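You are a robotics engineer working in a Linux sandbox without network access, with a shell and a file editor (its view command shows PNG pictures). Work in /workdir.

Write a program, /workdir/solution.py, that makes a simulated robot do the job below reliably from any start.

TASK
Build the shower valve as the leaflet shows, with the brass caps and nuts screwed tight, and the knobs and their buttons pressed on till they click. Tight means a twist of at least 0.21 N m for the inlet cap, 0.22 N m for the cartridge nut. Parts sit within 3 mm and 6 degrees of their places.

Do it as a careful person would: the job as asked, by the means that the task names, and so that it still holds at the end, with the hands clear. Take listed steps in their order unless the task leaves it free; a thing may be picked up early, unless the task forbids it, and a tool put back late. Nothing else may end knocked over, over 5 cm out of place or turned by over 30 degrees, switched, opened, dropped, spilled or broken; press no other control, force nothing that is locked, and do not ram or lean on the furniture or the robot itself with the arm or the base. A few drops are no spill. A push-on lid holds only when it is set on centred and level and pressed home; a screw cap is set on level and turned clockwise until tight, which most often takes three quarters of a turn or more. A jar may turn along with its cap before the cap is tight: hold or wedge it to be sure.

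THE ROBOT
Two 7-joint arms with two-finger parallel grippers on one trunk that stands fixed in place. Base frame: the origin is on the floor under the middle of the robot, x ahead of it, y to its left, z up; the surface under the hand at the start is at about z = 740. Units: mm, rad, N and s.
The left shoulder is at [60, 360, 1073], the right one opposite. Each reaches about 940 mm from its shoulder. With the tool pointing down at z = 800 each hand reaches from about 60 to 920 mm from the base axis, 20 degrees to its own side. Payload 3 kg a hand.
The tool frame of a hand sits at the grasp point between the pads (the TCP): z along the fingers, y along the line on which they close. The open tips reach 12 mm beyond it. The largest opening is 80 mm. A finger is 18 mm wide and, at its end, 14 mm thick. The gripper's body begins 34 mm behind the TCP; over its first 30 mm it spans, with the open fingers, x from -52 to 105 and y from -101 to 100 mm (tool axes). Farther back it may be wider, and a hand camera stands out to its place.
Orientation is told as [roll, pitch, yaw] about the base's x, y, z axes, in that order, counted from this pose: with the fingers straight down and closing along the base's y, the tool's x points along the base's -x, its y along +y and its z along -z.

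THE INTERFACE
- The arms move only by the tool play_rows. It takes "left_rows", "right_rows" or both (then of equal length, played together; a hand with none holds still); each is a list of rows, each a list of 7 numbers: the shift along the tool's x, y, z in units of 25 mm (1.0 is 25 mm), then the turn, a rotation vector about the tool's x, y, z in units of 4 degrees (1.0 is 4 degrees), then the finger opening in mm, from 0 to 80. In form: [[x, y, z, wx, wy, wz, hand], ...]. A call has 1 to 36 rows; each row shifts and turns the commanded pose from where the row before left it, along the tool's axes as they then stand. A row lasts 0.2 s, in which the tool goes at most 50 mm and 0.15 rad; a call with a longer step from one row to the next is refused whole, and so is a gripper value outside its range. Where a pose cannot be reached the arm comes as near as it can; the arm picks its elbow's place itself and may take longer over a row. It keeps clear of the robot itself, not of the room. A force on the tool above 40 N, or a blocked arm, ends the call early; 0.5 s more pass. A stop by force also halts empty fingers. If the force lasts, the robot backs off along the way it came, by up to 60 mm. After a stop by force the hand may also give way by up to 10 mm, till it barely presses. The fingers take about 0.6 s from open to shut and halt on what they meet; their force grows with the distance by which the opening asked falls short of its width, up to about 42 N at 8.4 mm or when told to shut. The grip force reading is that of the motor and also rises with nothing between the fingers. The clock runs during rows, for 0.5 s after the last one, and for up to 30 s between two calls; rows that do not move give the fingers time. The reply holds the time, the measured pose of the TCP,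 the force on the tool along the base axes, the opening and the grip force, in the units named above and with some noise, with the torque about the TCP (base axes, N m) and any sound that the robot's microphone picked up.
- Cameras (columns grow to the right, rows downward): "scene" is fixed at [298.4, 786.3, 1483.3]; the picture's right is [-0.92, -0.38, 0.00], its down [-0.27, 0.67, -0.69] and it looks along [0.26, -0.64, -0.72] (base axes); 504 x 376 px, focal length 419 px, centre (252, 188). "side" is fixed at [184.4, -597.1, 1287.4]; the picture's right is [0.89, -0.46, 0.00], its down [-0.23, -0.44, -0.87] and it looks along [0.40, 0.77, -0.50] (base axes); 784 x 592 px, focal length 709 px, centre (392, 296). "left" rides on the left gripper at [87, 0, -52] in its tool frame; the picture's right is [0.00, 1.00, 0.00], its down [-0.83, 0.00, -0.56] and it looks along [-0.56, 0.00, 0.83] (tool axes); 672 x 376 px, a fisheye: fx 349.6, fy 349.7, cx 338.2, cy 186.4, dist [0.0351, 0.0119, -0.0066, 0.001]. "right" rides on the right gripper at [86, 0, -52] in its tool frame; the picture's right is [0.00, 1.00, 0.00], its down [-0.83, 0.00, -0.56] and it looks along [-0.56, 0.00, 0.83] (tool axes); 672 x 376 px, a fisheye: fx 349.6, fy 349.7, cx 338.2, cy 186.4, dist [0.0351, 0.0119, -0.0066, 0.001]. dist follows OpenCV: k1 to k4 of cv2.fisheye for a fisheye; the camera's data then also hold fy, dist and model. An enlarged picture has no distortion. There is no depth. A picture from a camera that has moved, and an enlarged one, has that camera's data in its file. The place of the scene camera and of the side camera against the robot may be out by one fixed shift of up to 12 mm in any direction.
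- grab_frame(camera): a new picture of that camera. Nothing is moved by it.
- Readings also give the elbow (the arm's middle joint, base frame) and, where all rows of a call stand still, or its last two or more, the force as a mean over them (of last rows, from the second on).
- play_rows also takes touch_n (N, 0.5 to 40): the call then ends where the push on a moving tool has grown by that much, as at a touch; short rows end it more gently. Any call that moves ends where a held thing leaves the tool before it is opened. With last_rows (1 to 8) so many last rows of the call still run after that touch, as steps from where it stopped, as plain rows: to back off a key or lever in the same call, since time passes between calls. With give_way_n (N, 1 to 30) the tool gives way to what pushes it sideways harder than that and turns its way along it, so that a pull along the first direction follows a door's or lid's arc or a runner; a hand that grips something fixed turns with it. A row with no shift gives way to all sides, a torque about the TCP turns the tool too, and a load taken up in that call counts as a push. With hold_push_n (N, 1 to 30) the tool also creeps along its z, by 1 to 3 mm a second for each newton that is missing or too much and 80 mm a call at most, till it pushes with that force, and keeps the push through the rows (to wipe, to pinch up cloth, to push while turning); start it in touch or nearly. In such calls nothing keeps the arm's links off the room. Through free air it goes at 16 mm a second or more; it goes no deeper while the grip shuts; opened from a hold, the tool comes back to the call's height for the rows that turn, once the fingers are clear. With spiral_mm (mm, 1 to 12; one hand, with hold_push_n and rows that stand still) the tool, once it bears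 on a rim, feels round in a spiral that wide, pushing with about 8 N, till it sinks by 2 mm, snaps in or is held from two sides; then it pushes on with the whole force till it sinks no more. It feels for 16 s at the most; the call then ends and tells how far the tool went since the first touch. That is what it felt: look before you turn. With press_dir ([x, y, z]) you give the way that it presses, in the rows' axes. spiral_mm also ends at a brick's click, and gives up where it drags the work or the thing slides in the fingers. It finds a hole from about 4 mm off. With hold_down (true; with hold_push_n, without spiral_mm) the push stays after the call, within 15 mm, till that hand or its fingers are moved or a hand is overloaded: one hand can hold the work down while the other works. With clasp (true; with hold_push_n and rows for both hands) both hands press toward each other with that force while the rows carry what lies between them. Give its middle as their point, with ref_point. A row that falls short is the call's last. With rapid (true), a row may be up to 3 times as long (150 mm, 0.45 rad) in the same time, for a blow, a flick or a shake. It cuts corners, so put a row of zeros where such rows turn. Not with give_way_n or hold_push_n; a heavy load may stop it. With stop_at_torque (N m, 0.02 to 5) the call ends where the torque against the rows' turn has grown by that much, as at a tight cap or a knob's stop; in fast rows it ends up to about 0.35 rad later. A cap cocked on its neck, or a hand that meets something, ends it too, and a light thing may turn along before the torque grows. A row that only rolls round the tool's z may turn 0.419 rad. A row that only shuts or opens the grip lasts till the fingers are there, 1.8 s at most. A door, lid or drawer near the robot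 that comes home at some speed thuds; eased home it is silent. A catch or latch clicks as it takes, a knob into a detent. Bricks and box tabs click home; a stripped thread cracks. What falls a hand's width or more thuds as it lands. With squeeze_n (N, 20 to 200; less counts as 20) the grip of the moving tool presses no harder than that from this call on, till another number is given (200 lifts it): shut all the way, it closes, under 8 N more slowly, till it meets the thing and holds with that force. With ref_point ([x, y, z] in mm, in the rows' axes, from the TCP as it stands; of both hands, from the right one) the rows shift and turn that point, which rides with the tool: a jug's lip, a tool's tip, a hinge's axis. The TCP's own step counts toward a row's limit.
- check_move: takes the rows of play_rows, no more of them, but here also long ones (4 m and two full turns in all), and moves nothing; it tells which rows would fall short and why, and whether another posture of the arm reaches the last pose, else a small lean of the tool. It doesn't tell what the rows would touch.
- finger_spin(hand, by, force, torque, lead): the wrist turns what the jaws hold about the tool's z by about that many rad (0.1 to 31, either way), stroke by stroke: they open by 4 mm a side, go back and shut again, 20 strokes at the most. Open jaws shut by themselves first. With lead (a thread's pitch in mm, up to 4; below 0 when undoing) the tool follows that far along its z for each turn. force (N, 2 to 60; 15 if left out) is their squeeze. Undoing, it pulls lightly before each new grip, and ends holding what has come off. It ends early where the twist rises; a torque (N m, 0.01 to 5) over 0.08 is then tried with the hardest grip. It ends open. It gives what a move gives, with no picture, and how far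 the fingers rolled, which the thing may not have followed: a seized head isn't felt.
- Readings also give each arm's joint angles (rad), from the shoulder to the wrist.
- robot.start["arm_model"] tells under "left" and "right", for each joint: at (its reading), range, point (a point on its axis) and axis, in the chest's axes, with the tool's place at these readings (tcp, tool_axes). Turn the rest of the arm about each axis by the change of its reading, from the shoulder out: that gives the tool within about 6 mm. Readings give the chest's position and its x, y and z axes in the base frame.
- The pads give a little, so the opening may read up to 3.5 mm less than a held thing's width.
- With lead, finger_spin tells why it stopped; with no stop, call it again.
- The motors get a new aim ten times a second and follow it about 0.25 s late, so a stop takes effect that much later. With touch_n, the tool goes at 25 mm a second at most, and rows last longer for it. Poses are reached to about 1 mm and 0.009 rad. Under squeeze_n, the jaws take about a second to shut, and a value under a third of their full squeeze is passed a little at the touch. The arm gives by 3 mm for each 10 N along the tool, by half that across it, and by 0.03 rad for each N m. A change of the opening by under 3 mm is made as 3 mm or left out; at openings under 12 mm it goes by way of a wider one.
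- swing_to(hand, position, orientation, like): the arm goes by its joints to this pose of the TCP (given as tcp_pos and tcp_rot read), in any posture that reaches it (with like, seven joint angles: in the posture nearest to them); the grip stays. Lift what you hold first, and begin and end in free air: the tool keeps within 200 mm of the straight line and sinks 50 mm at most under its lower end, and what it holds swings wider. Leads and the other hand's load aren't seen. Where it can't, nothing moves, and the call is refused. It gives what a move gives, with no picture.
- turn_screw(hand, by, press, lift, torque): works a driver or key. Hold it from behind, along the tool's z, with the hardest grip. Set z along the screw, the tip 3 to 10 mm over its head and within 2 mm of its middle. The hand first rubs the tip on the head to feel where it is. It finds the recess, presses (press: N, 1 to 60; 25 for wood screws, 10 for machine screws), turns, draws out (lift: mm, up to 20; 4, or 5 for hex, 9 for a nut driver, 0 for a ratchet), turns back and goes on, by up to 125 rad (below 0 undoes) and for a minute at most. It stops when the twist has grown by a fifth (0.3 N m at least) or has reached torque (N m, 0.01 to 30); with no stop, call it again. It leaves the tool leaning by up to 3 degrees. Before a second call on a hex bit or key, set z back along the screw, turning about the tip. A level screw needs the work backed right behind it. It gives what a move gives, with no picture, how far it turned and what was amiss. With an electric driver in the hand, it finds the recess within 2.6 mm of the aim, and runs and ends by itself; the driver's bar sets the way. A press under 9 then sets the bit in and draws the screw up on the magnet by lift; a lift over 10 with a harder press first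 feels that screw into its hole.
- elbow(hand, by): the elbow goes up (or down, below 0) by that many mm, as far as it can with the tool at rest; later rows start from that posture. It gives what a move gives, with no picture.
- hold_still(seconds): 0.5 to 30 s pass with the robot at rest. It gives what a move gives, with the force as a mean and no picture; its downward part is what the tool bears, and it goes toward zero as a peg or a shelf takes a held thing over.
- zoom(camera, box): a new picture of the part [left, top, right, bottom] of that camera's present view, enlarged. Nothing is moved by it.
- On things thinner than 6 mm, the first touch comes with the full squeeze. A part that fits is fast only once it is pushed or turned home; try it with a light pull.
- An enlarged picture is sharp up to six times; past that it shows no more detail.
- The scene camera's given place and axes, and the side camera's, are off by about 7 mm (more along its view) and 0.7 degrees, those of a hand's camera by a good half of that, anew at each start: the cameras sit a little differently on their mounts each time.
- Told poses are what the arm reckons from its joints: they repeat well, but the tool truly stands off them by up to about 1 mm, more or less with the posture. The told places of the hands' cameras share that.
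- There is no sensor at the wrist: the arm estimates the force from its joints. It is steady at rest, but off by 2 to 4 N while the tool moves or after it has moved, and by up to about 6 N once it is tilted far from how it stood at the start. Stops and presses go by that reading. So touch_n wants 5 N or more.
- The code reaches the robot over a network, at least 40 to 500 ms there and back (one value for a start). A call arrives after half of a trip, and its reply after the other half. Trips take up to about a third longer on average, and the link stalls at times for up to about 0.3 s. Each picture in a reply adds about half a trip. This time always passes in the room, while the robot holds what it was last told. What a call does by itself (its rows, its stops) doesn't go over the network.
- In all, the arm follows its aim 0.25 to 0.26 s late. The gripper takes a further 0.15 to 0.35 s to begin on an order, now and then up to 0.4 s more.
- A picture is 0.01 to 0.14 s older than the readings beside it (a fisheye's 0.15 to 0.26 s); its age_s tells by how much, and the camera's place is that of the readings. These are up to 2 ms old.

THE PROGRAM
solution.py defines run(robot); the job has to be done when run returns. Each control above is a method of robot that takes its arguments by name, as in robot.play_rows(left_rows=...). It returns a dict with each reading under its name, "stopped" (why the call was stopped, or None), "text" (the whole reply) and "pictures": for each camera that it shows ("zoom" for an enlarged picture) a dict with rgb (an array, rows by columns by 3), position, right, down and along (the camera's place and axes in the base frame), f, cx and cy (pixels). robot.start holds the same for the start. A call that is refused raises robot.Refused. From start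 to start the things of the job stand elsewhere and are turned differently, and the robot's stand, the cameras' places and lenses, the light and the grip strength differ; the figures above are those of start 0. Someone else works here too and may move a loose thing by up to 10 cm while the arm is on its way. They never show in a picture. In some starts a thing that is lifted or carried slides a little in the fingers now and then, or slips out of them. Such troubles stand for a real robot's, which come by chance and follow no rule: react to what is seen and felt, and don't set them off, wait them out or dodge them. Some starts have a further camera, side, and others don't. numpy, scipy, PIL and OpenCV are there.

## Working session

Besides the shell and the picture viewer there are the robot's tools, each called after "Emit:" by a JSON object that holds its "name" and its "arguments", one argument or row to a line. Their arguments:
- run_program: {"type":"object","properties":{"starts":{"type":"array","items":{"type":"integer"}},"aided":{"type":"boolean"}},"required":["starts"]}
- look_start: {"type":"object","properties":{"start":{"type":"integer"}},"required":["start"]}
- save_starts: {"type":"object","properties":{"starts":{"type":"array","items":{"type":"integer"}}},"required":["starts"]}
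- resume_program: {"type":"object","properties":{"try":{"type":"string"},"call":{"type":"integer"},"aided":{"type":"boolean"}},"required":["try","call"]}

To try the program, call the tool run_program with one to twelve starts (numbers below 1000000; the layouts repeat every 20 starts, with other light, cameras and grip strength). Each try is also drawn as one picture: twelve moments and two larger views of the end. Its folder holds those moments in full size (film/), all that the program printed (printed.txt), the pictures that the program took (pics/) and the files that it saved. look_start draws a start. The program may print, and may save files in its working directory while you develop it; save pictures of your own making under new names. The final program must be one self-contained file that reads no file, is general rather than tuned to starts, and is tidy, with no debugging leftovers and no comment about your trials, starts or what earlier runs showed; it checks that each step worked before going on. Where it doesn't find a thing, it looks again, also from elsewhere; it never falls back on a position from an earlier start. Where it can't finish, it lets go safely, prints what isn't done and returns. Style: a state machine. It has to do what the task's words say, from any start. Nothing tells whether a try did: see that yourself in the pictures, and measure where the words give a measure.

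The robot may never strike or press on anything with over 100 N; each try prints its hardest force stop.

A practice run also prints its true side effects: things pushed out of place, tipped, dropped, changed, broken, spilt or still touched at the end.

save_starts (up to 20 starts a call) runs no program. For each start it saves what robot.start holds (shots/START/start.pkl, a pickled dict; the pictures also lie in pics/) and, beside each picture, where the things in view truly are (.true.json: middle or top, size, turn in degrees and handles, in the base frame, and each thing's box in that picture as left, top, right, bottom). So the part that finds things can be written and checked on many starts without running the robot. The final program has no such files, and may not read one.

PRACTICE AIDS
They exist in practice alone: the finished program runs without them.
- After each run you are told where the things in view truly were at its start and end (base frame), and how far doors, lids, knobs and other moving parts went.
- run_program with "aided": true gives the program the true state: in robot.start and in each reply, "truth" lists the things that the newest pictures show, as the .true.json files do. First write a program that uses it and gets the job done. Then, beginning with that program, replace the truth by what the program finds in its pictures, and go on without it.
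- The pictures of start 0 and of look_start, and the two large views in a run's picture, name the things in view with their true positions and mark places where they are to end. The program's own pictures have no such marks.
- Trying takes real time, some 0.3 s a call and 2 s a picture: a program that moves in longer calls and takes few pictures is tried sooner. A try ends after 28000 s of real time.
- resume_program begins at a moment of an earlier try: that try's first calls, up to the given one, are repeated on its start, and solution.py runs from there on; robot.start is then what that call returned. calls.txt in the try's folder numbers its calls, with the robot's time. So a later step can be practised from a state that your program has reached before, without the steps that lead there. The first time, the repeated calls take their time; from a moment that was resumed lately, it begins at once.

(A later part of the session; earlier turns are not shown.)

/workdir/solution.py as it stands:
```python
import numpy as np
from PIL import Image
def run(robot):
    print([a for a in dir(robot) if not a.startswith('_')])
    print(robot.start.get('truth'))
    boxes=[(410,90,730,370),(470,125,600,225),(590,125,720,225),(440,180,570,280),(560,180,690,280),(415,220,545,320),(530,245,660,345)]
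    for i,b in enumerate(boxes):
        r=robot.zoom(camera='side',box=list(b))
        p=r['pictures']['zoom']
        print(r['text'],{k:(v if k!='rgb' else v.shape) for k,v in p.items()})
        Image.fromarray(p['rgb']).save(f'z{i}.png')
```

View /workdir/runs/002_start1/z0.png

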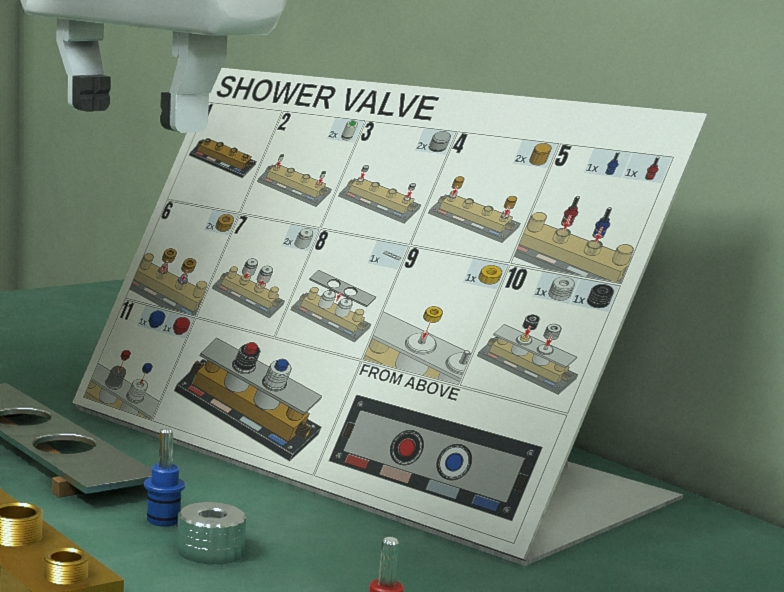

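View /workdir/runs/002_start1/film.png

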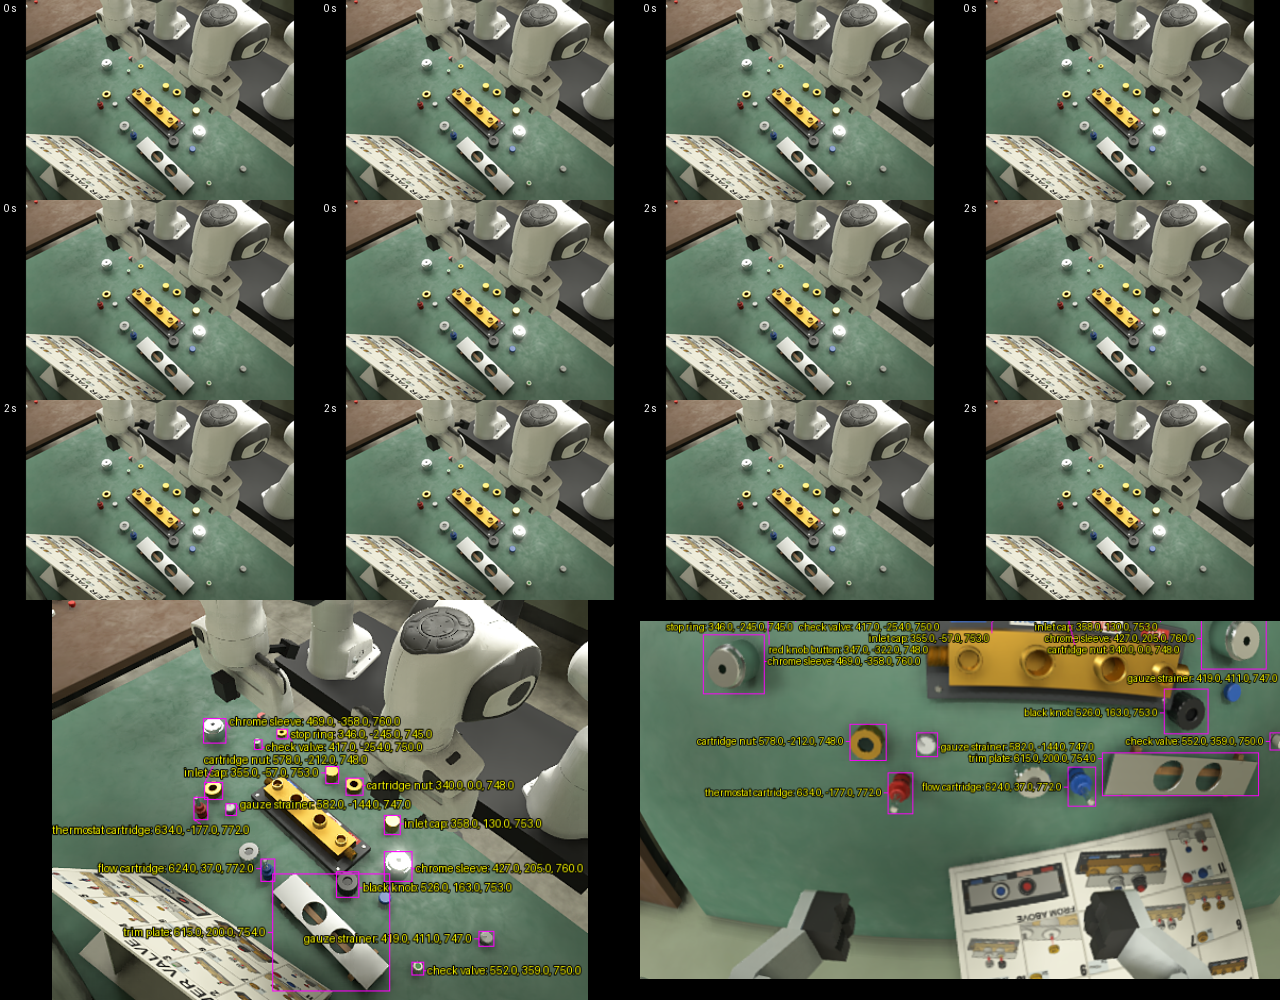

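```bash
cd /workdir; python3 -c "
from PIL import Image
W=Image.new('RGB',(784*2,592*2))
for i in range(4):
    W.paste(Image.open(f'runs/002_start1/z{i+1}.png'),((i%2)*784,(i//2)*592))
W.save('pics/a.png')
W=Image.new('RGB',(784*2,592))
for i in range(2):
    W.paste(Image.open(f'runs/002_start1/z{i+5}.png'),((i%2)*784,(i//2)*592))
W.save('pics/b.png')
"
```

```text
(no output)
```

View /workdir/pics/a.png

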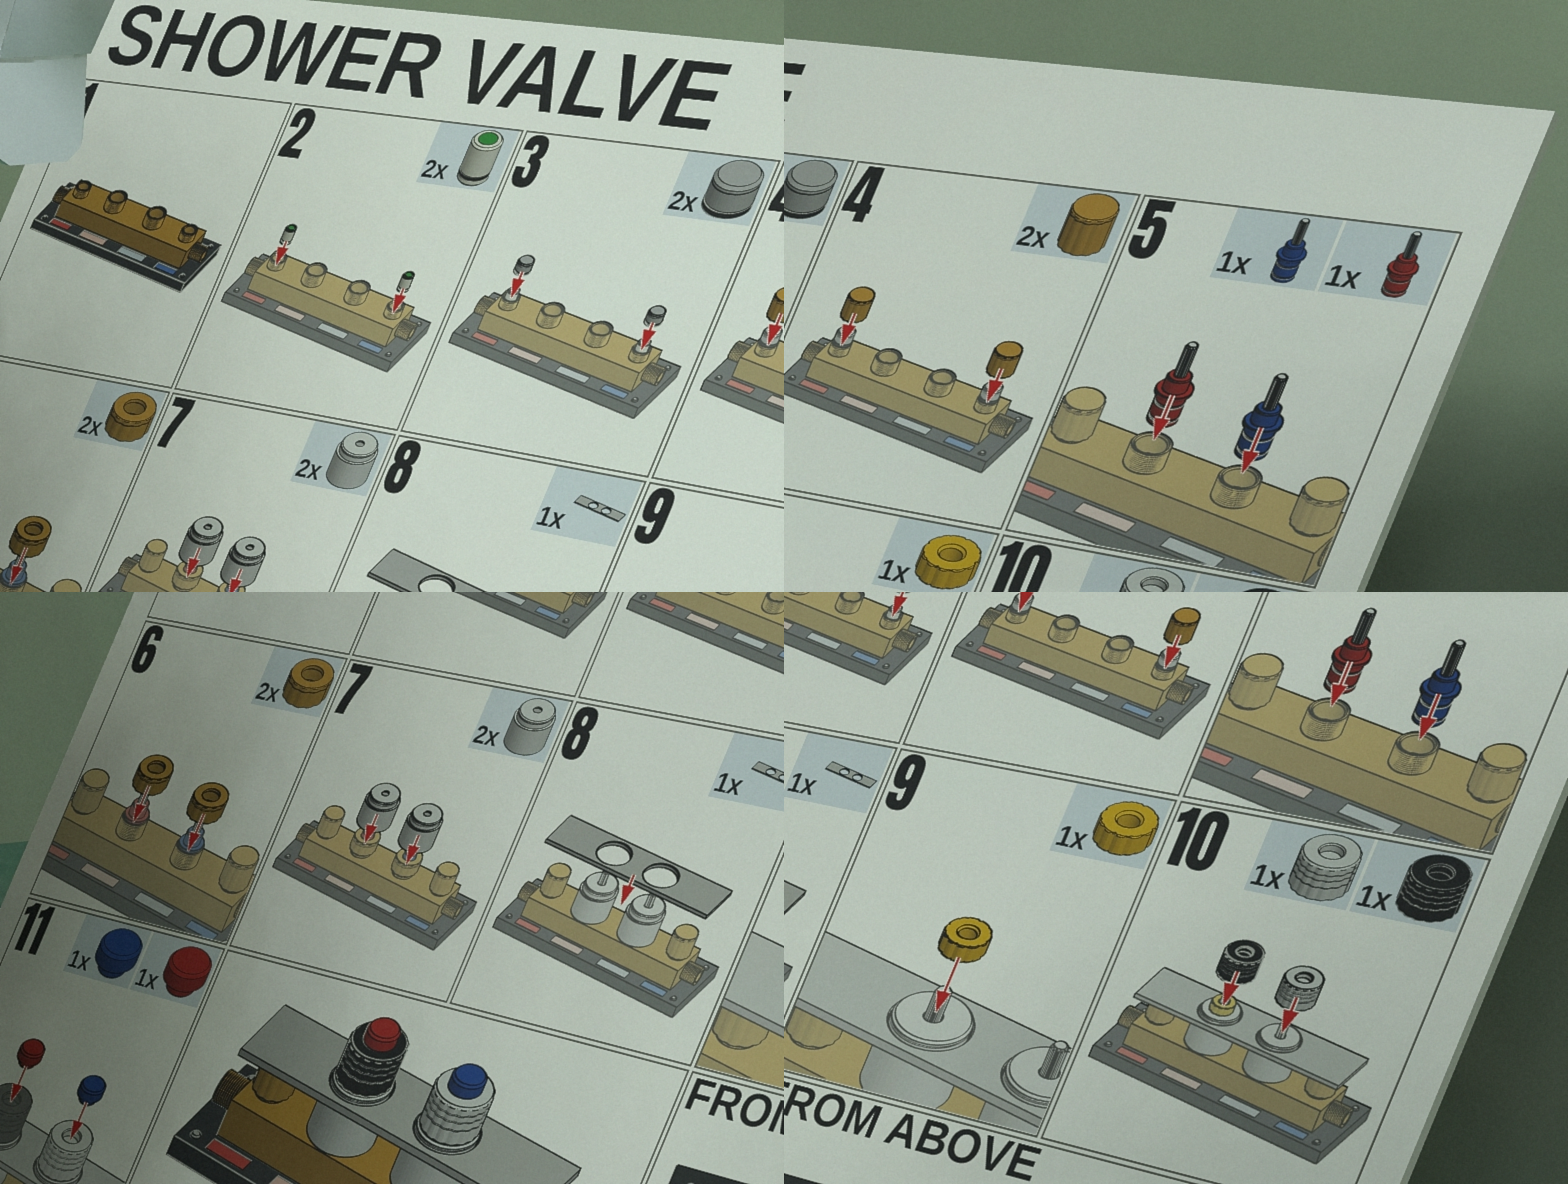

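View /workdir/pics/b.png

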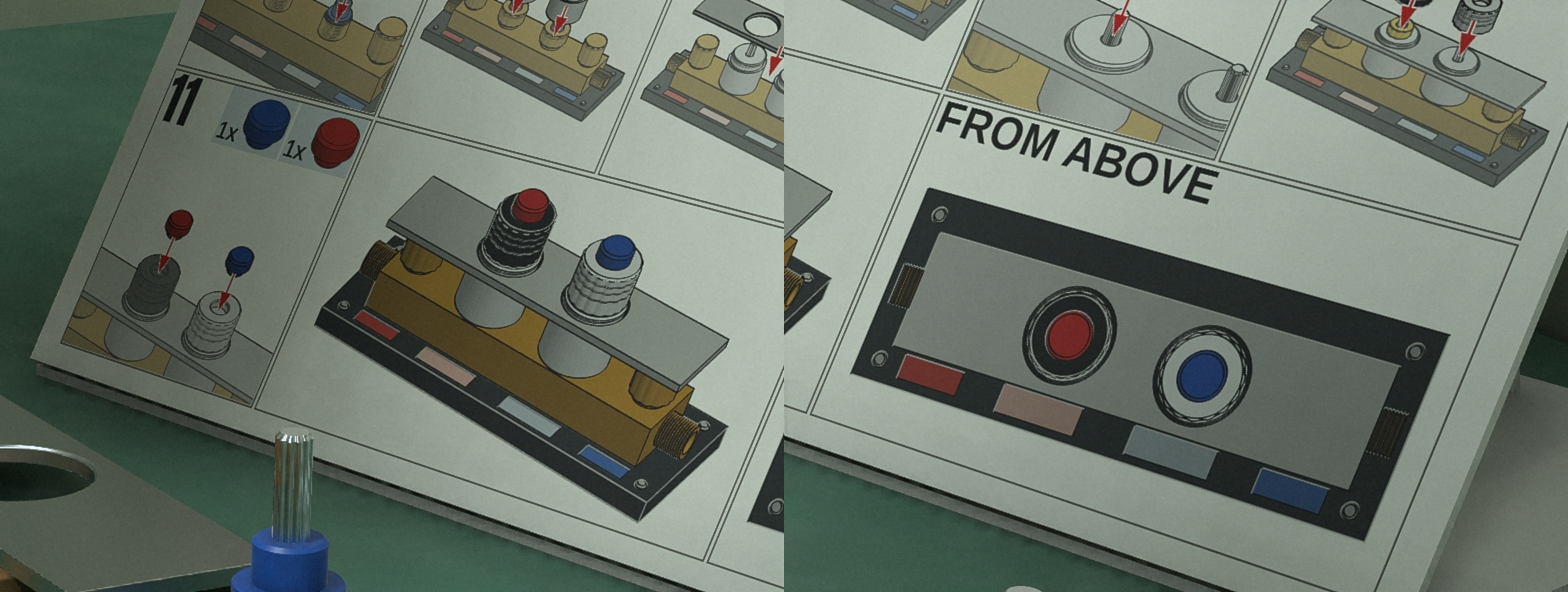

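View /workdir/pics/side_1.png

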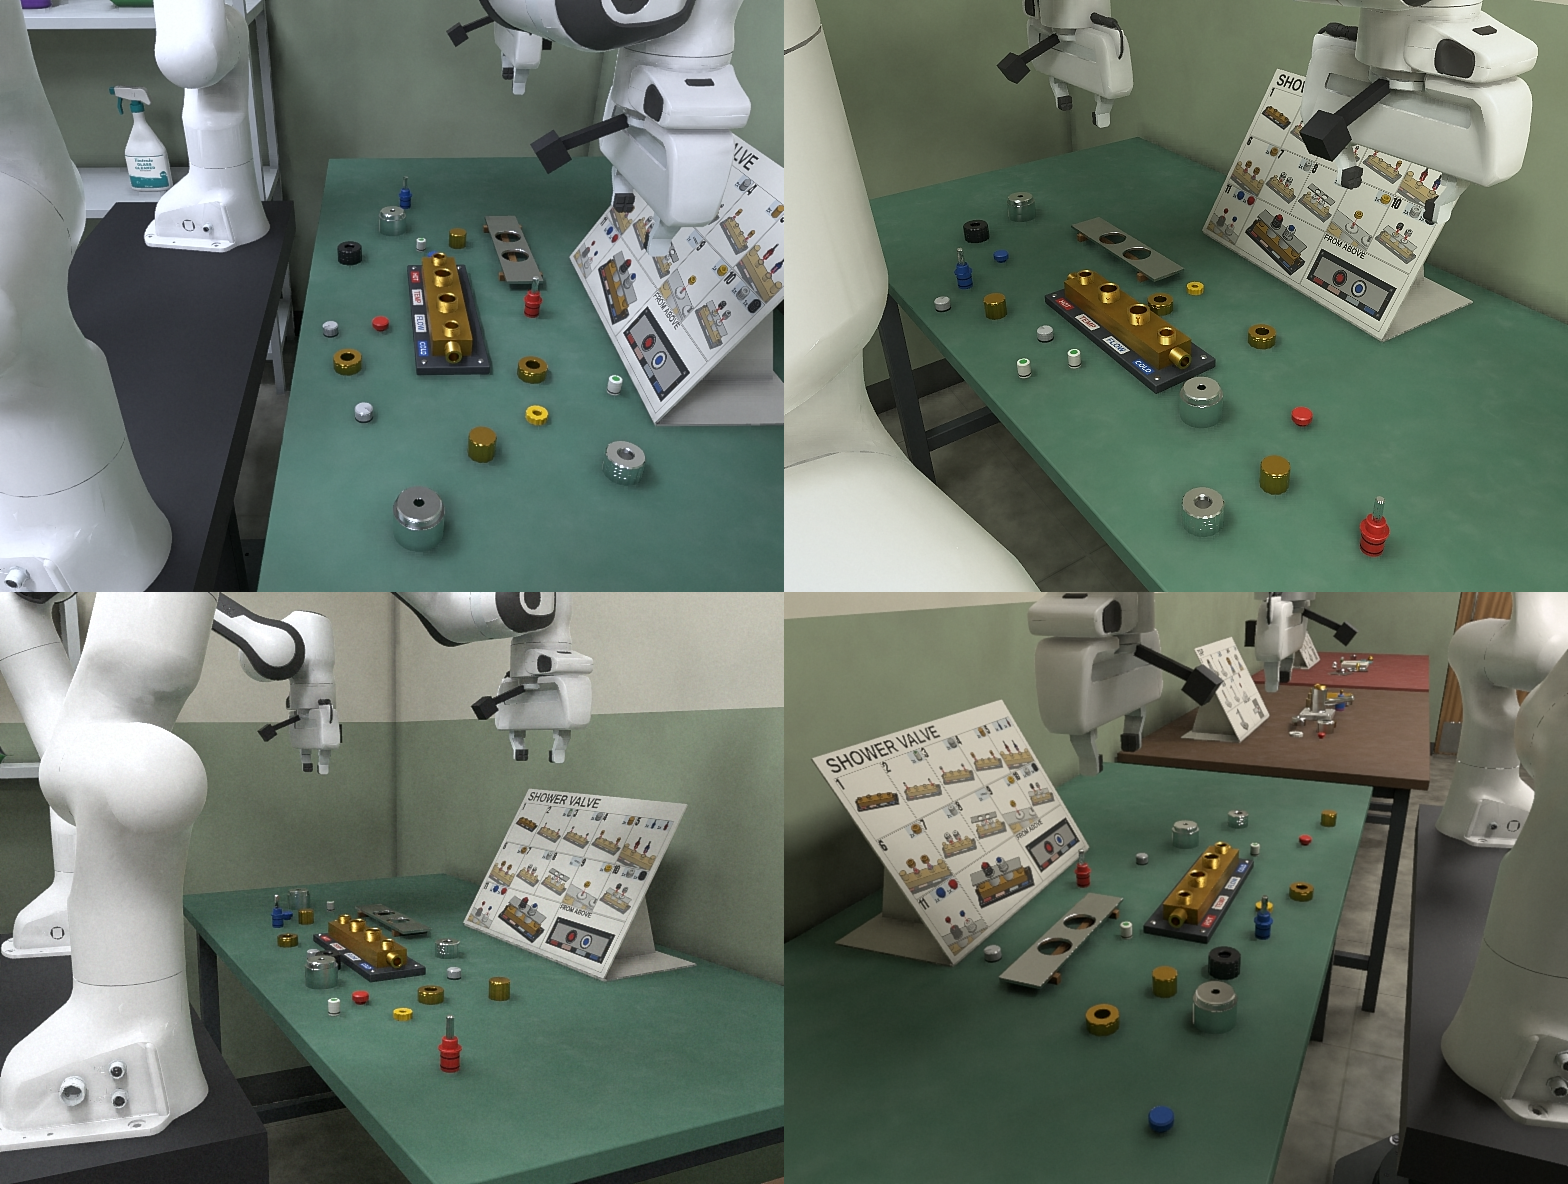

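View /workdir/pics/side_2.png

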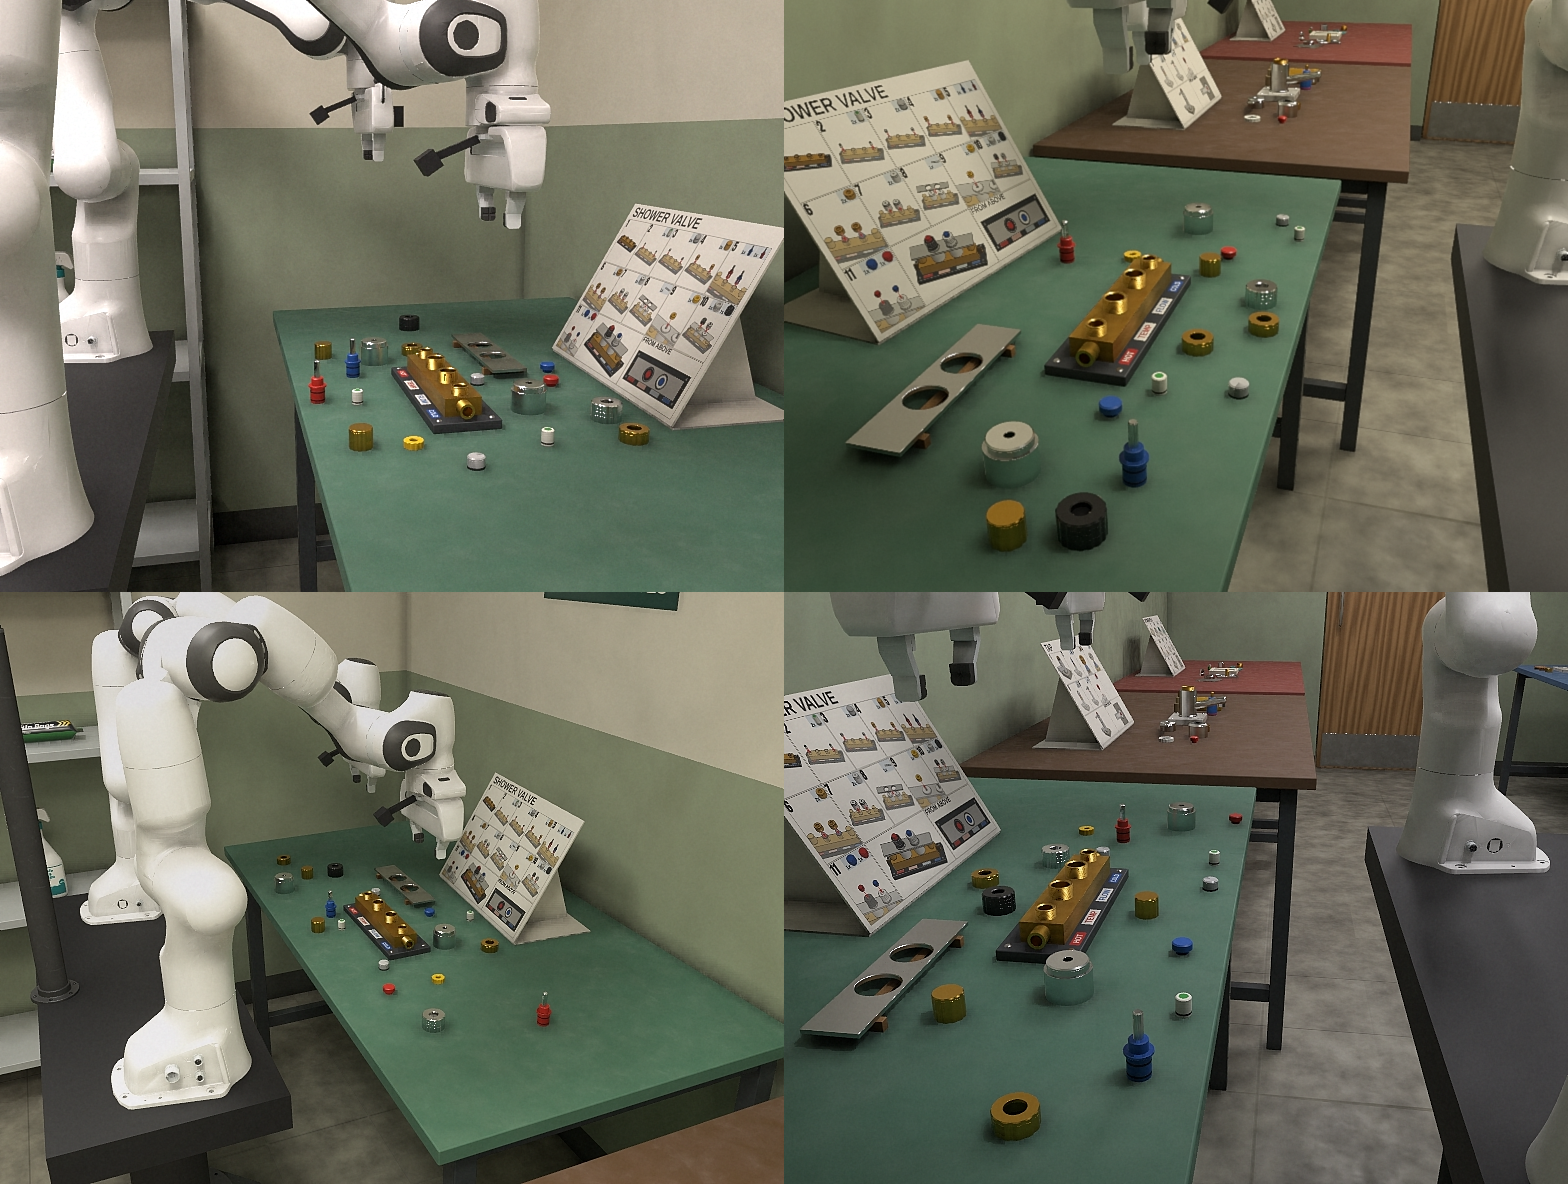

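```bash
cd /workdir; cat > truth0.py <<'E'
import json,glob,pickle
import numpy as np
def truth(s):
    T={}
    for f in glob.glob(f'/workdir/shots/{s}/pics/*.true.json'):
        for t in json.load(open(f))['things']:
            T[(t['name'],tuple(t['centre']))]=t
    return list(T.values())
if __name__=='__main__':
  for s in range(20):
    T=truth(s)
    P=np.array([t['centre'] for t in T])
    pl=[t for t in T if t['name']=='trim plate'][0]
    R=[t for t in T if t['name']!='trim plate']
    gap=min((np.hypot(*(np.array(a['centre'][:2])-b['centre'][:2]))-a['size'][0]/2-b['size'][0]/2,a['name'],b['name']) for i,a in enumerate(R) for b in R[:i])
    print(s,P.min(0),P.max(0),pl['centre'],pl['yaw'],max(t['tilt'] for t in T),set(t['foot_top_z'][0] for t in T),gap)
  S={}
  for s in range(20):
    for t in truth(s): S.setdefault(t['name'],set()).add(tuple(t['size']))
  print(S)
E
python3 truth0.py
```

```text
0 [ 442. -249.  745.] [794. 521. 772.] [765.0, 300.0, 754.0] -90.0 0 {752.0, 740.0} (np.float64(28.0), 'chrome sleeve', 'check valve')
1 [ 340. -358.  745.] [634. 411. 772.] [615.0, 200.0, 754.0] -90.0 0 {752.0, 740.0} (np.float64(24.4406481131655), 'cartridge nut', 'inlet cap')
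2 [ 414. -380.  745.] [735. 338. 772.] [715.0, 200.0, 754.0] -90.0 0 {752.0, 740.0} (np.float64(30.133185513491632), 'cartridge nut', 'gauze strainer')
3 [ 345. -404.  745.] [665. 411. 772.] [665.0, 200.0, 754.0] -90.0 0 {752.0, 740.0} (np.float64(24.416586692184822), 'gauze strainer', 'check valve')
4 [ 265. -338.  745.] [629. 458. 772.] [565.0, 250.0, 754.0] -90.0 0 {752.0, 740.0} (np.float64(44.910525505948286), 'inlet cap', 'check valve')
5 [ 357. -307.  745.] [681. 594. 772.] [665.0, 350.0, 754.0] -90.0 0 {752.0, 740.0} (np.float64(42.81310045707235), 'cartridge nut', 'stop ring')
6 [ 334. -431.  745.] [615. 488. 772.] [615.0, 250.0, 754.0] -90.0 0 {752.0, 740.0} (np.float64(32.40032573203501), 'inlet cap', 'flow cartridge')
7 [ 335. -297.  745.] [692. 449. 772.] [615.0, 300.0, 754.0] -90.0 0 {752.0, 740.0} (np.float64(42.26472678623425), 'inlet cap', 'chrome sleeve')
8 [ 399. -305.  745.] [779. 403. 772.] [715.0, 150.0, 754.0] -90.0 0 {752.0, 740.0} (np.float64(38.666435825965294), 'thermostat cartridge', 'check valve')
9 [ 409. -414.  745.] [733. 380. 772.] [715.0, 200.0, 754.0] -90.0 0 {752.0, 740.0} (np.float64(23.666435825965294), 'black knob', 'inlet cap')
10 [ 389. -473.  745.] [731. 498. 772.] [665.0, 200.0, 754.0] -90.0 0 {752.0, 740.0} (np.float64(29.660135440008048), 'inlet cap', 'check valve')
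11 [ 396. -483.  745.] [729. 351. 772.] [715.0, 150.0, 754.0] -90.0 0 {752.0, 740.0} (np.float64(51.79431652425353), 'stop ring', 'thermostat cartridge')
12 [ 332. -525.  745.] [662. 267. 772.] [615.0, 100.0, 754.0] -90.0 0 {752.0, 740.0} (np.float64(28.051701094799967), 'cartridge nut', 'gauze strainer')
13 [ 424. -302.  745.] [715. 538. 772.] [715.0, 300.0, 754.0] -90.0 0 {752.0, 740.0} (np.float64(42.06335201775947), 'black knob', 'check valve')
14 [ 427. -408.  745.] [724. 346. 772.] [715.0, 200.0, 754.0] -90.0 0 {752.0, 740.0} (np.float64(29.824115301166998), 'cartridge nut', 'chrome sleeve')
15 [ 410. -325.  745.] [778. 425. 772.] [715.0, 300.0, 754.0] -90.0 0 {752.0, 740.0} (np.float64(33.41135544995076), 'cartridge nut', 'gauze strainer')
16 [ 440. -204.  745.] [811. 455. 772.] [765.0, 300.0, 754.0] -90.0 0 {752.0, 740.0} (np.float64(26.078892771321343), 'cartridge nut', 'red knob button')
17 [ 326. -294.  745.] [650. 496. 772.] [615.0, 250.0, 754.0] -90.0 0 {752.0, 740.0} (np.float64(27.06346010171025), 'chrome sleeve', 'gauze strainer')
18 [ 491. -327.  745.] [840. 387. 772.] [765.0, 150.0, 754.0] -90.0 0 {752.0, 740.0} (np.float64(30.478150704935004), 'stop ring', 'check valve')
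19 [ 362. -392.  745.] [671. 310. 772.] [665.0, 150.0, 754.0] -90.0 0 {752.0, 740.0} (np.float64(33.637767414994535), 'thermostat cartridge', 'gauze strainer')
{'check valve': {(16.0, 16.0, 21.0)}, 'gauze strainer': {(22.0, 22.0, 15.0)}, 'thermostat cartridge': {(27.0, 27.0, 64.0)}, 'chrome sleeve': {(50.0, 50.0, 40.0)}, 'flow cartridge': {(27.0, 27.0, 64.0)}, 'trim plate': {(248.0, 58.0, 5.0)}, 'stop ring': {(26.0, 26.0, 10.0)}, 'inlet cap': {(31.0, 31.0, 27.0)}, 'cartridge nut': {(38.0, 38.0, 17.0)}, 'black knob': {(42.0, 42.0, 26.0)}, 'red knob button': {(24.0, 24.0, 15.0)}}
```

```bash
cd /workdir; mkdir -p dev; cat > dev/lib0.py <<'E'
import numpy as np, time, os, cv2
from PIL import Image
from scipy.spatial.transform import Rotation as Rot
R0=np.diag([-1.,1.,-1.])
def rot(yaw=0,pitch=0,roll=0): return Rot.from_euler('xyz',[roll,pitch,yaw]).as_matrix()@R0
class Bot:
    def __init__(s,robot):
        s.r=robot; s.last=dict(robot.start); s.grip={h:s.last.get(h+'_grip_width',80) for h in('left','right')}
    def upd(s,r):
        s.last.update(r); return r
    def pose(s,h):
        return np.array(s.last[h+'_tcp_pos'],float),Rot.from_euler('xyz',s.last[h+'_tcp_rot']).as_matrix()@R0
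    def rows(s,h,way,step=40,turn=.13,grip=None):
        p,R=s.pose(h); rows=[]
        g=s.grip[h] if grip is None else grip
        for q,Q in way:
            q=np.array(q,float); Q=R if Q is None else Q
            w=Rot.from_matrix(R.T@Q).as_rotvec()
            n=max(1,int(np.ceil(max(np.linalg.norm(q-p)/step,np.linalg.norm(w)/turn))))
            d=(q-p)/n; dR=Rot.from_rotvec(w/n).as_matrix()
            for i in range(n):
                rows.append([*(R.T@d/25),*(w/n/np.radians(4)),g]); R=R@dR
            p=q
        return [[float(x) for x in r] for r in rows]
    def play(s,h,rows,**k):
        t=time.time()
        for i in range(0,len(rows),36):
            r=s.upd(s.r.play_rows(**{h+'_rows':rows[i:i+36]},**k))
            if r['stopped']: break
        s.grip[h]=rows[-1][6]
        print(f"{h} t={r['clock']} pos={r[h+'_tcp_pos']} rot={r[h+'_tcp_rot']} F={r[h+'_wrist_force']} T={r[h+'_ft_torque']} w={r[h+'_grip_width']} g={r[h+'_grasp_force']} stop={r['stopped']} pics={list(r['pictures'])} real={time.time()-t:.1f}")
        return r
    def go(s,h,*way,step=40,turn=.13,grip=None,still=0,**k):
        rows=s.rows(h,way,step,turn,grip)
        rows+=[[0,0,0,0,0,0,rows[-1][6]]]*still
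        return s.play(h,rows,**k)
    def hand(s,h,g,n=1,**k):
        return s.play(h,[[0,0,0,0,0,0,g]]*n,**k)
    def zoom(s,cam,box,name=None):
        p=s.r.zoom(camera=cam,box=[int(b) for b in box])['pictures']['zoom']
        if name: Image.fromarray(p['rgb']).save(name+'.png')
        return p
def project(c,P):
    d=np.asarray(P,float)-c['position']
    x,y,z=d@c['right'],d@c['down'],d@c['along']
    if c.get('model')=='fisheye':
        r=np.hypot(x,y); th=np.arctan2(r,z); k=c['dist']
        s=th*(1+k[0]*th**2+k[1]*th**4+k[2]*th**6+k[3]*th**8)/np.maximum(r,1e-9)
        return np.stack([c['cx']+c['f']*x*s,c['cy']+c['fy']*y*s],-1)
    return np.stack([c['cx']+c['f']*x/z,c['cy']+c.get('fy',c['f'])*y/z],-1)
E
cat > dev/e1.py <<'E'
def run(robot):
    print(os.getcwd(),os.listdir('.'),os.path.exists('/workdir/dev'),os.cpu_count())
    b=Bot(robot)
    r=b.go('left',((480,380,1050),rot()))
    print(r['text']); print(r.keys())
    r=b.go('right',((490,-70,900),rot()))
    print(r['text'])
    c=r['pictures']['right']; print({k:v for k,v in c.items() if k!='rgb'})
    for i,box in enumerate([(0,0,672,376),(170,0,506,188),(280,60,392,123),(0,0,112,63),(280,313,392,376),(300,100,400,200)]):
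        t=time.time()
        p=b.zoom('right',box,f'z{i}'); print(box,{k:(v if k!='rgb' else v.shape) for k,v in p.items()},time.time()-t)
    t=time.time(); r=robot.grab_frame(camera='right'); print(r['text'],r.keys(),time.time()-t)
    t=time.time(); r=robot.hold_still(seconds=0.5); print(r['text'],r.keys(),time.time()-t)
    r=robot.check_move(right_rows=[[0,0,1,0,0,0,80],[-20,0,0,0,0,0,80]]); print(r)
    for i in range(4): b.play('right',[[0,0,0.01,0,0,0,80]])
    r=b.go('right',((470,-70,850),rot()))
    b.hand('right',0); b.hand('right',30); b.hand('right',80)
    r=b.go('right',((470,0,850),rot()))
    r=b.go('right',((470,60,850),rot()))
    r=robot.swing_to(hand='right',position=[470,0,900],orientation=[0,0,0.5]); print(r['text'])
E
cat dev/lib0.py dev/e1.py > solution.py
```

```text
(no output)
```

Emit:
{"name": "run_program", "arguments": {
  "starts": [1]
}}

```text
start 1: the program crashed; ended at 3 s after 2 calls; force stops 0; side effects: none; picture: runs/003_start1/film.png
truly, at the start (base frame, mm): check valve middle [552.0, 359.0, 750.0], turned -109.0 degrees; gauze strainer middle [419.0, 411.0, 747.0], turned 30.0 degrees; check valve middle [417.0, -254.0, 750.0], turned 114.0 degrees; gauze strainer middle [582.0, -144.0, 747.0], turned -61.0 degrees; thermostat cartridge middle [634.0, -177.0, 772.0], turned 103.0 degrees; chrome sleeve middle [427.0, 205.0, 760.0], turned 53.0 degrees; flow cartridge middle [624.0, 37.0, 772.0], turned 92.0 degrees; chrome sleeve middle [469.0, -358.0, 760.0], turned -172.0 degrees; trim plate middle [615.0, 200.0, 754.0], turned -90.0 degrees; stop ring middle [346.0, -245.0, 745.0], turned -19.0 degrees; inlet cap middle [358.0, 130.0, 753.0], turned 93.0 degrees; inlet cap middle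 [355.0, -57.0, 753.0], turned -169.0 degrees; cartridge nut middle [340.0, 0.0, 748.0], turned 6.0 degrees; black knob middle [526.0, 163.0, 753.0], turned -6.0 degrees; red knob button middle [347.0, -322.0, 748.0], turned -130.0 degrees; cartridge nut middle [578.0, -212.0, 748.0], turned -107.0 degrees
truly, at the end (base frame, mm): check valve middle [552.0, 359.0, 750.0], turned -109.0 degrees; gauze strainer middle [419.0, 411.0, 747.0], turned 30.0 degrees; check valve middle [417.0, -254.0, 750.0], turned 114.0 degrees; gauze strainer middle [582.0, -144.0, 747.0], turned -61.0 degrees; thermostat cartridge middle [634.0, -177.0, 772.0], turned 103.0 degrees; chrome sleeve middle [427.0, 205.0, 760.0], turned 53.0 degrees; flow cartridge middle [624.0, 37.0, 772.0], turned 92.0 degrees; chrome sleeve middle [469.0, -358.0, 760.0], turned -172.0 degrees; trim plate middle [615.0, 200.0, 754.0], turned -90.0 degrees; stop ring middle [346.0, -245.0, 745.0], turned -19.0 degrees; inlet cap middle [358.0, 130.0, 753.0], turned 93.0 degrees; inlet cap middle [355.0, -57.0, 753.0], turned -169.0 degrees; cartridge nut middle [340.0, 0.0, 748.0], turned 6.0 degrees; black knob middle [526.0, 163.0, 753.0], turned -6.0 degrees; red knob button middle [347.0, -322.0, 748.0], turned -130.0 degrees; cartridge nut middle [578.0, -212.0, 748.0], turned -107.0 degrees
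2, 1050.1]
left_tcp_rot: [-0.001, 0.0, -0.001]
left_wrist_force: [-0.5, 0.8, 0.4]
left_ft_torque: [-0.12, -0.03, 0.13]
left_grip_width: 80.0
left_grasp_force: 0.1
left_joint angles: [0.024, -0.361, -0.07, 2.508, -0.026, 0.993, -0.028]
left_elbow: [25.1, 367.0, 1398.2]
right_tcp_pos: [512.3, -101.4, 1034.2]
right_tcp_rot: [0.0, 0.0, 0.0]
right_wrist_force: [-0.1, 0.0, 0.1]
right_ft_torque: [-0.04, -0.1, 0.03]
right_grip_width: 80.0
right_grasp_force: 0.1
right_joint angles: [0.429, -0.038, 0.089, 2.215, 0.003, 0.965, 0.517]
right_elbow: [121.0, -323.9, 1392.1]
left joints allow a turn about the tool's z of: [4.363, -2.269]
chest position: [-0.0, -0.2, 1072.9]
chest axes: [[1.0, 0.0001, 0.0], [-0.0001, 1.0, 0.0002], [0.0, -0.0002, 1.0]]
dict_keys(['stopped', 'text', 'clock', 'left_tcp_pos', 'left_tcp_rot', 'left_wrist_force', 'left_ft_torque', 'left_grip_width', 'left_grasp_force', 'left_joint angles', 'left_elbow', 'right_tcp_pos', 'right_tcp_rot', 'right_wrist_force', 'right_ft_torque', 'right_grip_width', 'right_grasp_force', 'right_joint angles', 'right_elbow', "left joints allow a turn about the tool's z of", 'chest position', 'chest axes', 'pictures'])
right t=3.0 pos=[489.4, -69.1, 900.4] rot=[0.0, 0.0, 0.0] F=[2.4, -2.2, -0.9] T=[0.26, 0.14, -0.06] w=80.0 g=0.2 stop=None pics=[] real=0.6
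clock: 3.0
left_tcp_pos: [479.6, 379.6, 1050.0]
left_tcp_rot: [0.0, 0.0, 0.0]
left_wrist_force: [-0.9, 2.0, 0.1]
left_ft_torque: [-0.19, -0.06, 0.02]
left_grip_width: 80.0
left_grasp_force: 0.0
left_joint angles: [0.024, -0.361, -0.068, 2.51, -0.03, 0.993, -0.024]
left_elbow: [25.2, 366.1, 1398.2]
right_tcp_pos: [489.4, -69.1, 900.4]
right_tcp_rot: [0.0, 0.0, 0.0]
right_wrist_force: [2.4, -2.2, -0.9]
right_ft_torque: [0.26, 0.14, -0.06]
right_grip_width: 80.0
right_grasp_force: 0.2
right_joint angles: [0.468, 0.182, 0.126, 2.33, -0.04, 0.63, 0.623]
right_elbow: [177.9, -289.0, 1369.1]
right joints allow a turn about the tool's z of: [1.571, -4.363]
chest position: [-0.2, -0.1, 1072.9]
chest axes: [[1.0, 0.0, 0.0002], [0.0, 1.0, 0.0001], [-0.0002, -0.0001, 1.0]]
Traceback (most recent call last):
  File "solution.py", line 58, in run
    c=r['pictures']['right']; print({k:v for k,v in c.items() if k!='rgb'})
      ~~~~~~~~~~~~~^^^^^^^^^
KeyError: 'right'
```

```bash
cd /workdir; d=$(ls -d runs/* | tail -1); cat $d/printed.txt; cat $d/calls.txt; ls $d/pics
```

```text
/workdir/runs/003_start1 ['.link', 'solution.py', 'printed.txt', 'pics'] True 2
left t=1.6 pos=[479.9, 380.2, 1050.1] rot=[-0.001, 0.0, -0.001] F=[-0.5, 0.8, 0.4] T=[-0.12, -0.03, 0.13] w=80.0 g=0.1 stop=None pics=[] real=0.7
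clock: 1.6
left_tcp_pos: [479.9, 380.2, 1050.1]
left_tcp_rot: [-0.001, 0.0, -0.001]
left_wrist_force: [-0.5, 0.8, 0.4]
left_ft_torque: [-0.12, -0.03, 0.13]
left_grip_width: 80.0
left_grasp_force: 0.1
left_joint angles: [0.024, -0.361, -0.07, 2.508, -0.026, 0.993, -0.028]
left_elbow: [25.1, 367.0, 1398.2]
right_tcp_pos: [512.3, -101.4, 1034.2]
right_tcp_rot: [0.0, 0.0, 0.0]
right_wrist_force: [-0.1, 0.0, 0.1]
right_ft_torque: [-0.04, -0.1, 0.03]
right_grip_width: 80.0
right_grasp_force: 0.1
right_joint angles: [0.429, -0.038, 0.089, 2.215, 0.003, 0.965, 0.517]
right_elbow: [121.0, -323.9, 1392.1]
left joints allow a turn about the tool's z of: [4.363, -2.269]
chest position: [-0.0, -0.2, 1072.9]
chest axes: [[1.0, 0.0001, 0.0], [-0.0001, 1.0, 0.0002], [0.0, -0.0002, 1.0]]
dict_keys(['stopped', 'text', 'clock', 'left_tcp_pos', 'left_tcp_rot', 'left_wrist_force', 'left_ft_torque', 'left_grip_width', 'left_grasp_force', 'left_joint angles', 'left_elbow', 'right_tcp_pos', 'right_tcp_rot', 'right_wrist_force', 'right_ft_torque', 'right_grip_width', 'right_grasp_force', 'right_joint angles', 'right_elbow', "left joints allow a turn about the tool's z of", 'chest position', 'chest axes', 'pictures'])
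right t=3.0 pos=[489.4, -69.1, 900.4] rot=[0.0, 0.0, 0.0] F=[2.4, -2.2, -0.9] T=[0.26, 0.14, -0.06] w=80.0 g=0.2 stop=None pics=[] real=0.6
clock: 3.0
left_tcp_pos: [479.6, 379.6, 1050.0]
left_tcp_rot: [0.0, 0.0, 0.0]
left_wrist_force: [-0.9, 2.0, 0.1]
left_ft_torque: [-0.19, -0.06, 0.02]
left_grip_width: 80.0
left_grasp_force: 0.0
left_joint angles: [0.024, -0.361, -0.068, 2.51, -0.03, 0.993, -0.024]
left_elbow: [25.2, 366.1, 1398.2]
right_tcp_pos: [489.4, -69.1, 900.4]
right_tcp_rot: [0.0, 0.0, 0.0]
right_wrist_force: [2.4, -2.2, -0.9]
right_ft_torque: [0.26, 0.14, -0.06]
right_grip_width: 80.0
right_grasp_force: 0.2
right_joint angles: [0.468, 0.182, 0.126, 2.33, -0.04, 0.63, 0.623]
right_elbow: [177.9, -289.0, 1369.1]
right joints allow a turn about the tool's z of: [1.571, -4.363]
chest position: [-0.2, -0.1, 1072.9]
chest axes: [[1.0, 0.0, 0.0002], [0.0, 1.0, 0.0001], [-0.0002, -0.0001, 1.0]]
Traceback (most recent call last):
  File "solution.py", line 58, in run
    c=r['pictures']['right']; print({k:v for k,v in c.items() if k!='rgb'})
      ~~~~~~~~~~~~~^^^^^^^^^
KeyError: 'right'
1 1.6 s play_rows
2 3.0 s play_rows
000_left.json
000_left.png
000_right.json
000_right.png
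000_scene.json
000_scene.png
000_side.json
000_side.png
```

```bash
cd /workdir; cat > dev/e1.py <<'E'
def run(robot):
    b=Bot(robot)
    r=b.go('left',((480,380,1050),rot()))
    r=b.go('right',((490,-70,900),rot()))
    t=time.time(); r=robot.grab_frame(camera='right'); print(r['text'],r.keys(),time.time()-t)
    c=r['pictures']['right']; print({k:v for k,v in c.items() if k!='rgb'})
    for i,box in enumerate([(0,0,672,376),(170,0,506,188),(280,60,392,123),(0,0,112,63),(280,313,392,376),(300,100,400,200)]):
        t=time.time()
        p=b.zoom('right',box,f'z{i}'); print(box,{k:(v if k!='rgb' else v.shape) for k,v in p.items()},time.time()-t)
    t=time.time(); r=robot.hold_still(seconds=0.5); print(r['text'],r.keys(),time.time()-t)
    r=robot.check_move(right_rows=[[0,0,1,0,0,0,80],[-20,0,0,0,0,0,80]]); print(r)
    for i in range(4): b.play('right',[[0,0,0.01,0,0,0,80]])
    for i in range(4): b.play('right',[[0,0,0.0,0,0,0,80]])
    r=b.go('right',((470,-70,850),rot()));robot.grab_frame(camera='right')
    b.hand('right',0); robot.grab_frame(camera='right'); b.hand('right',30); b.hand('right',80)
    r=b.go('right',((470,0,850),rot()));robot.grab_frame(camera='right')
    r=b.go('right',((470,60,850),rot()));robot.grab_frame(camera='right')
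    r=robot.swing_to(hand='right',position=[470,0,900],orientation=[0,0,0.5]); print(r['text'])
E
cat dev/lib0.py dev/e1.py > solution.py
```

```text
(no output)
```

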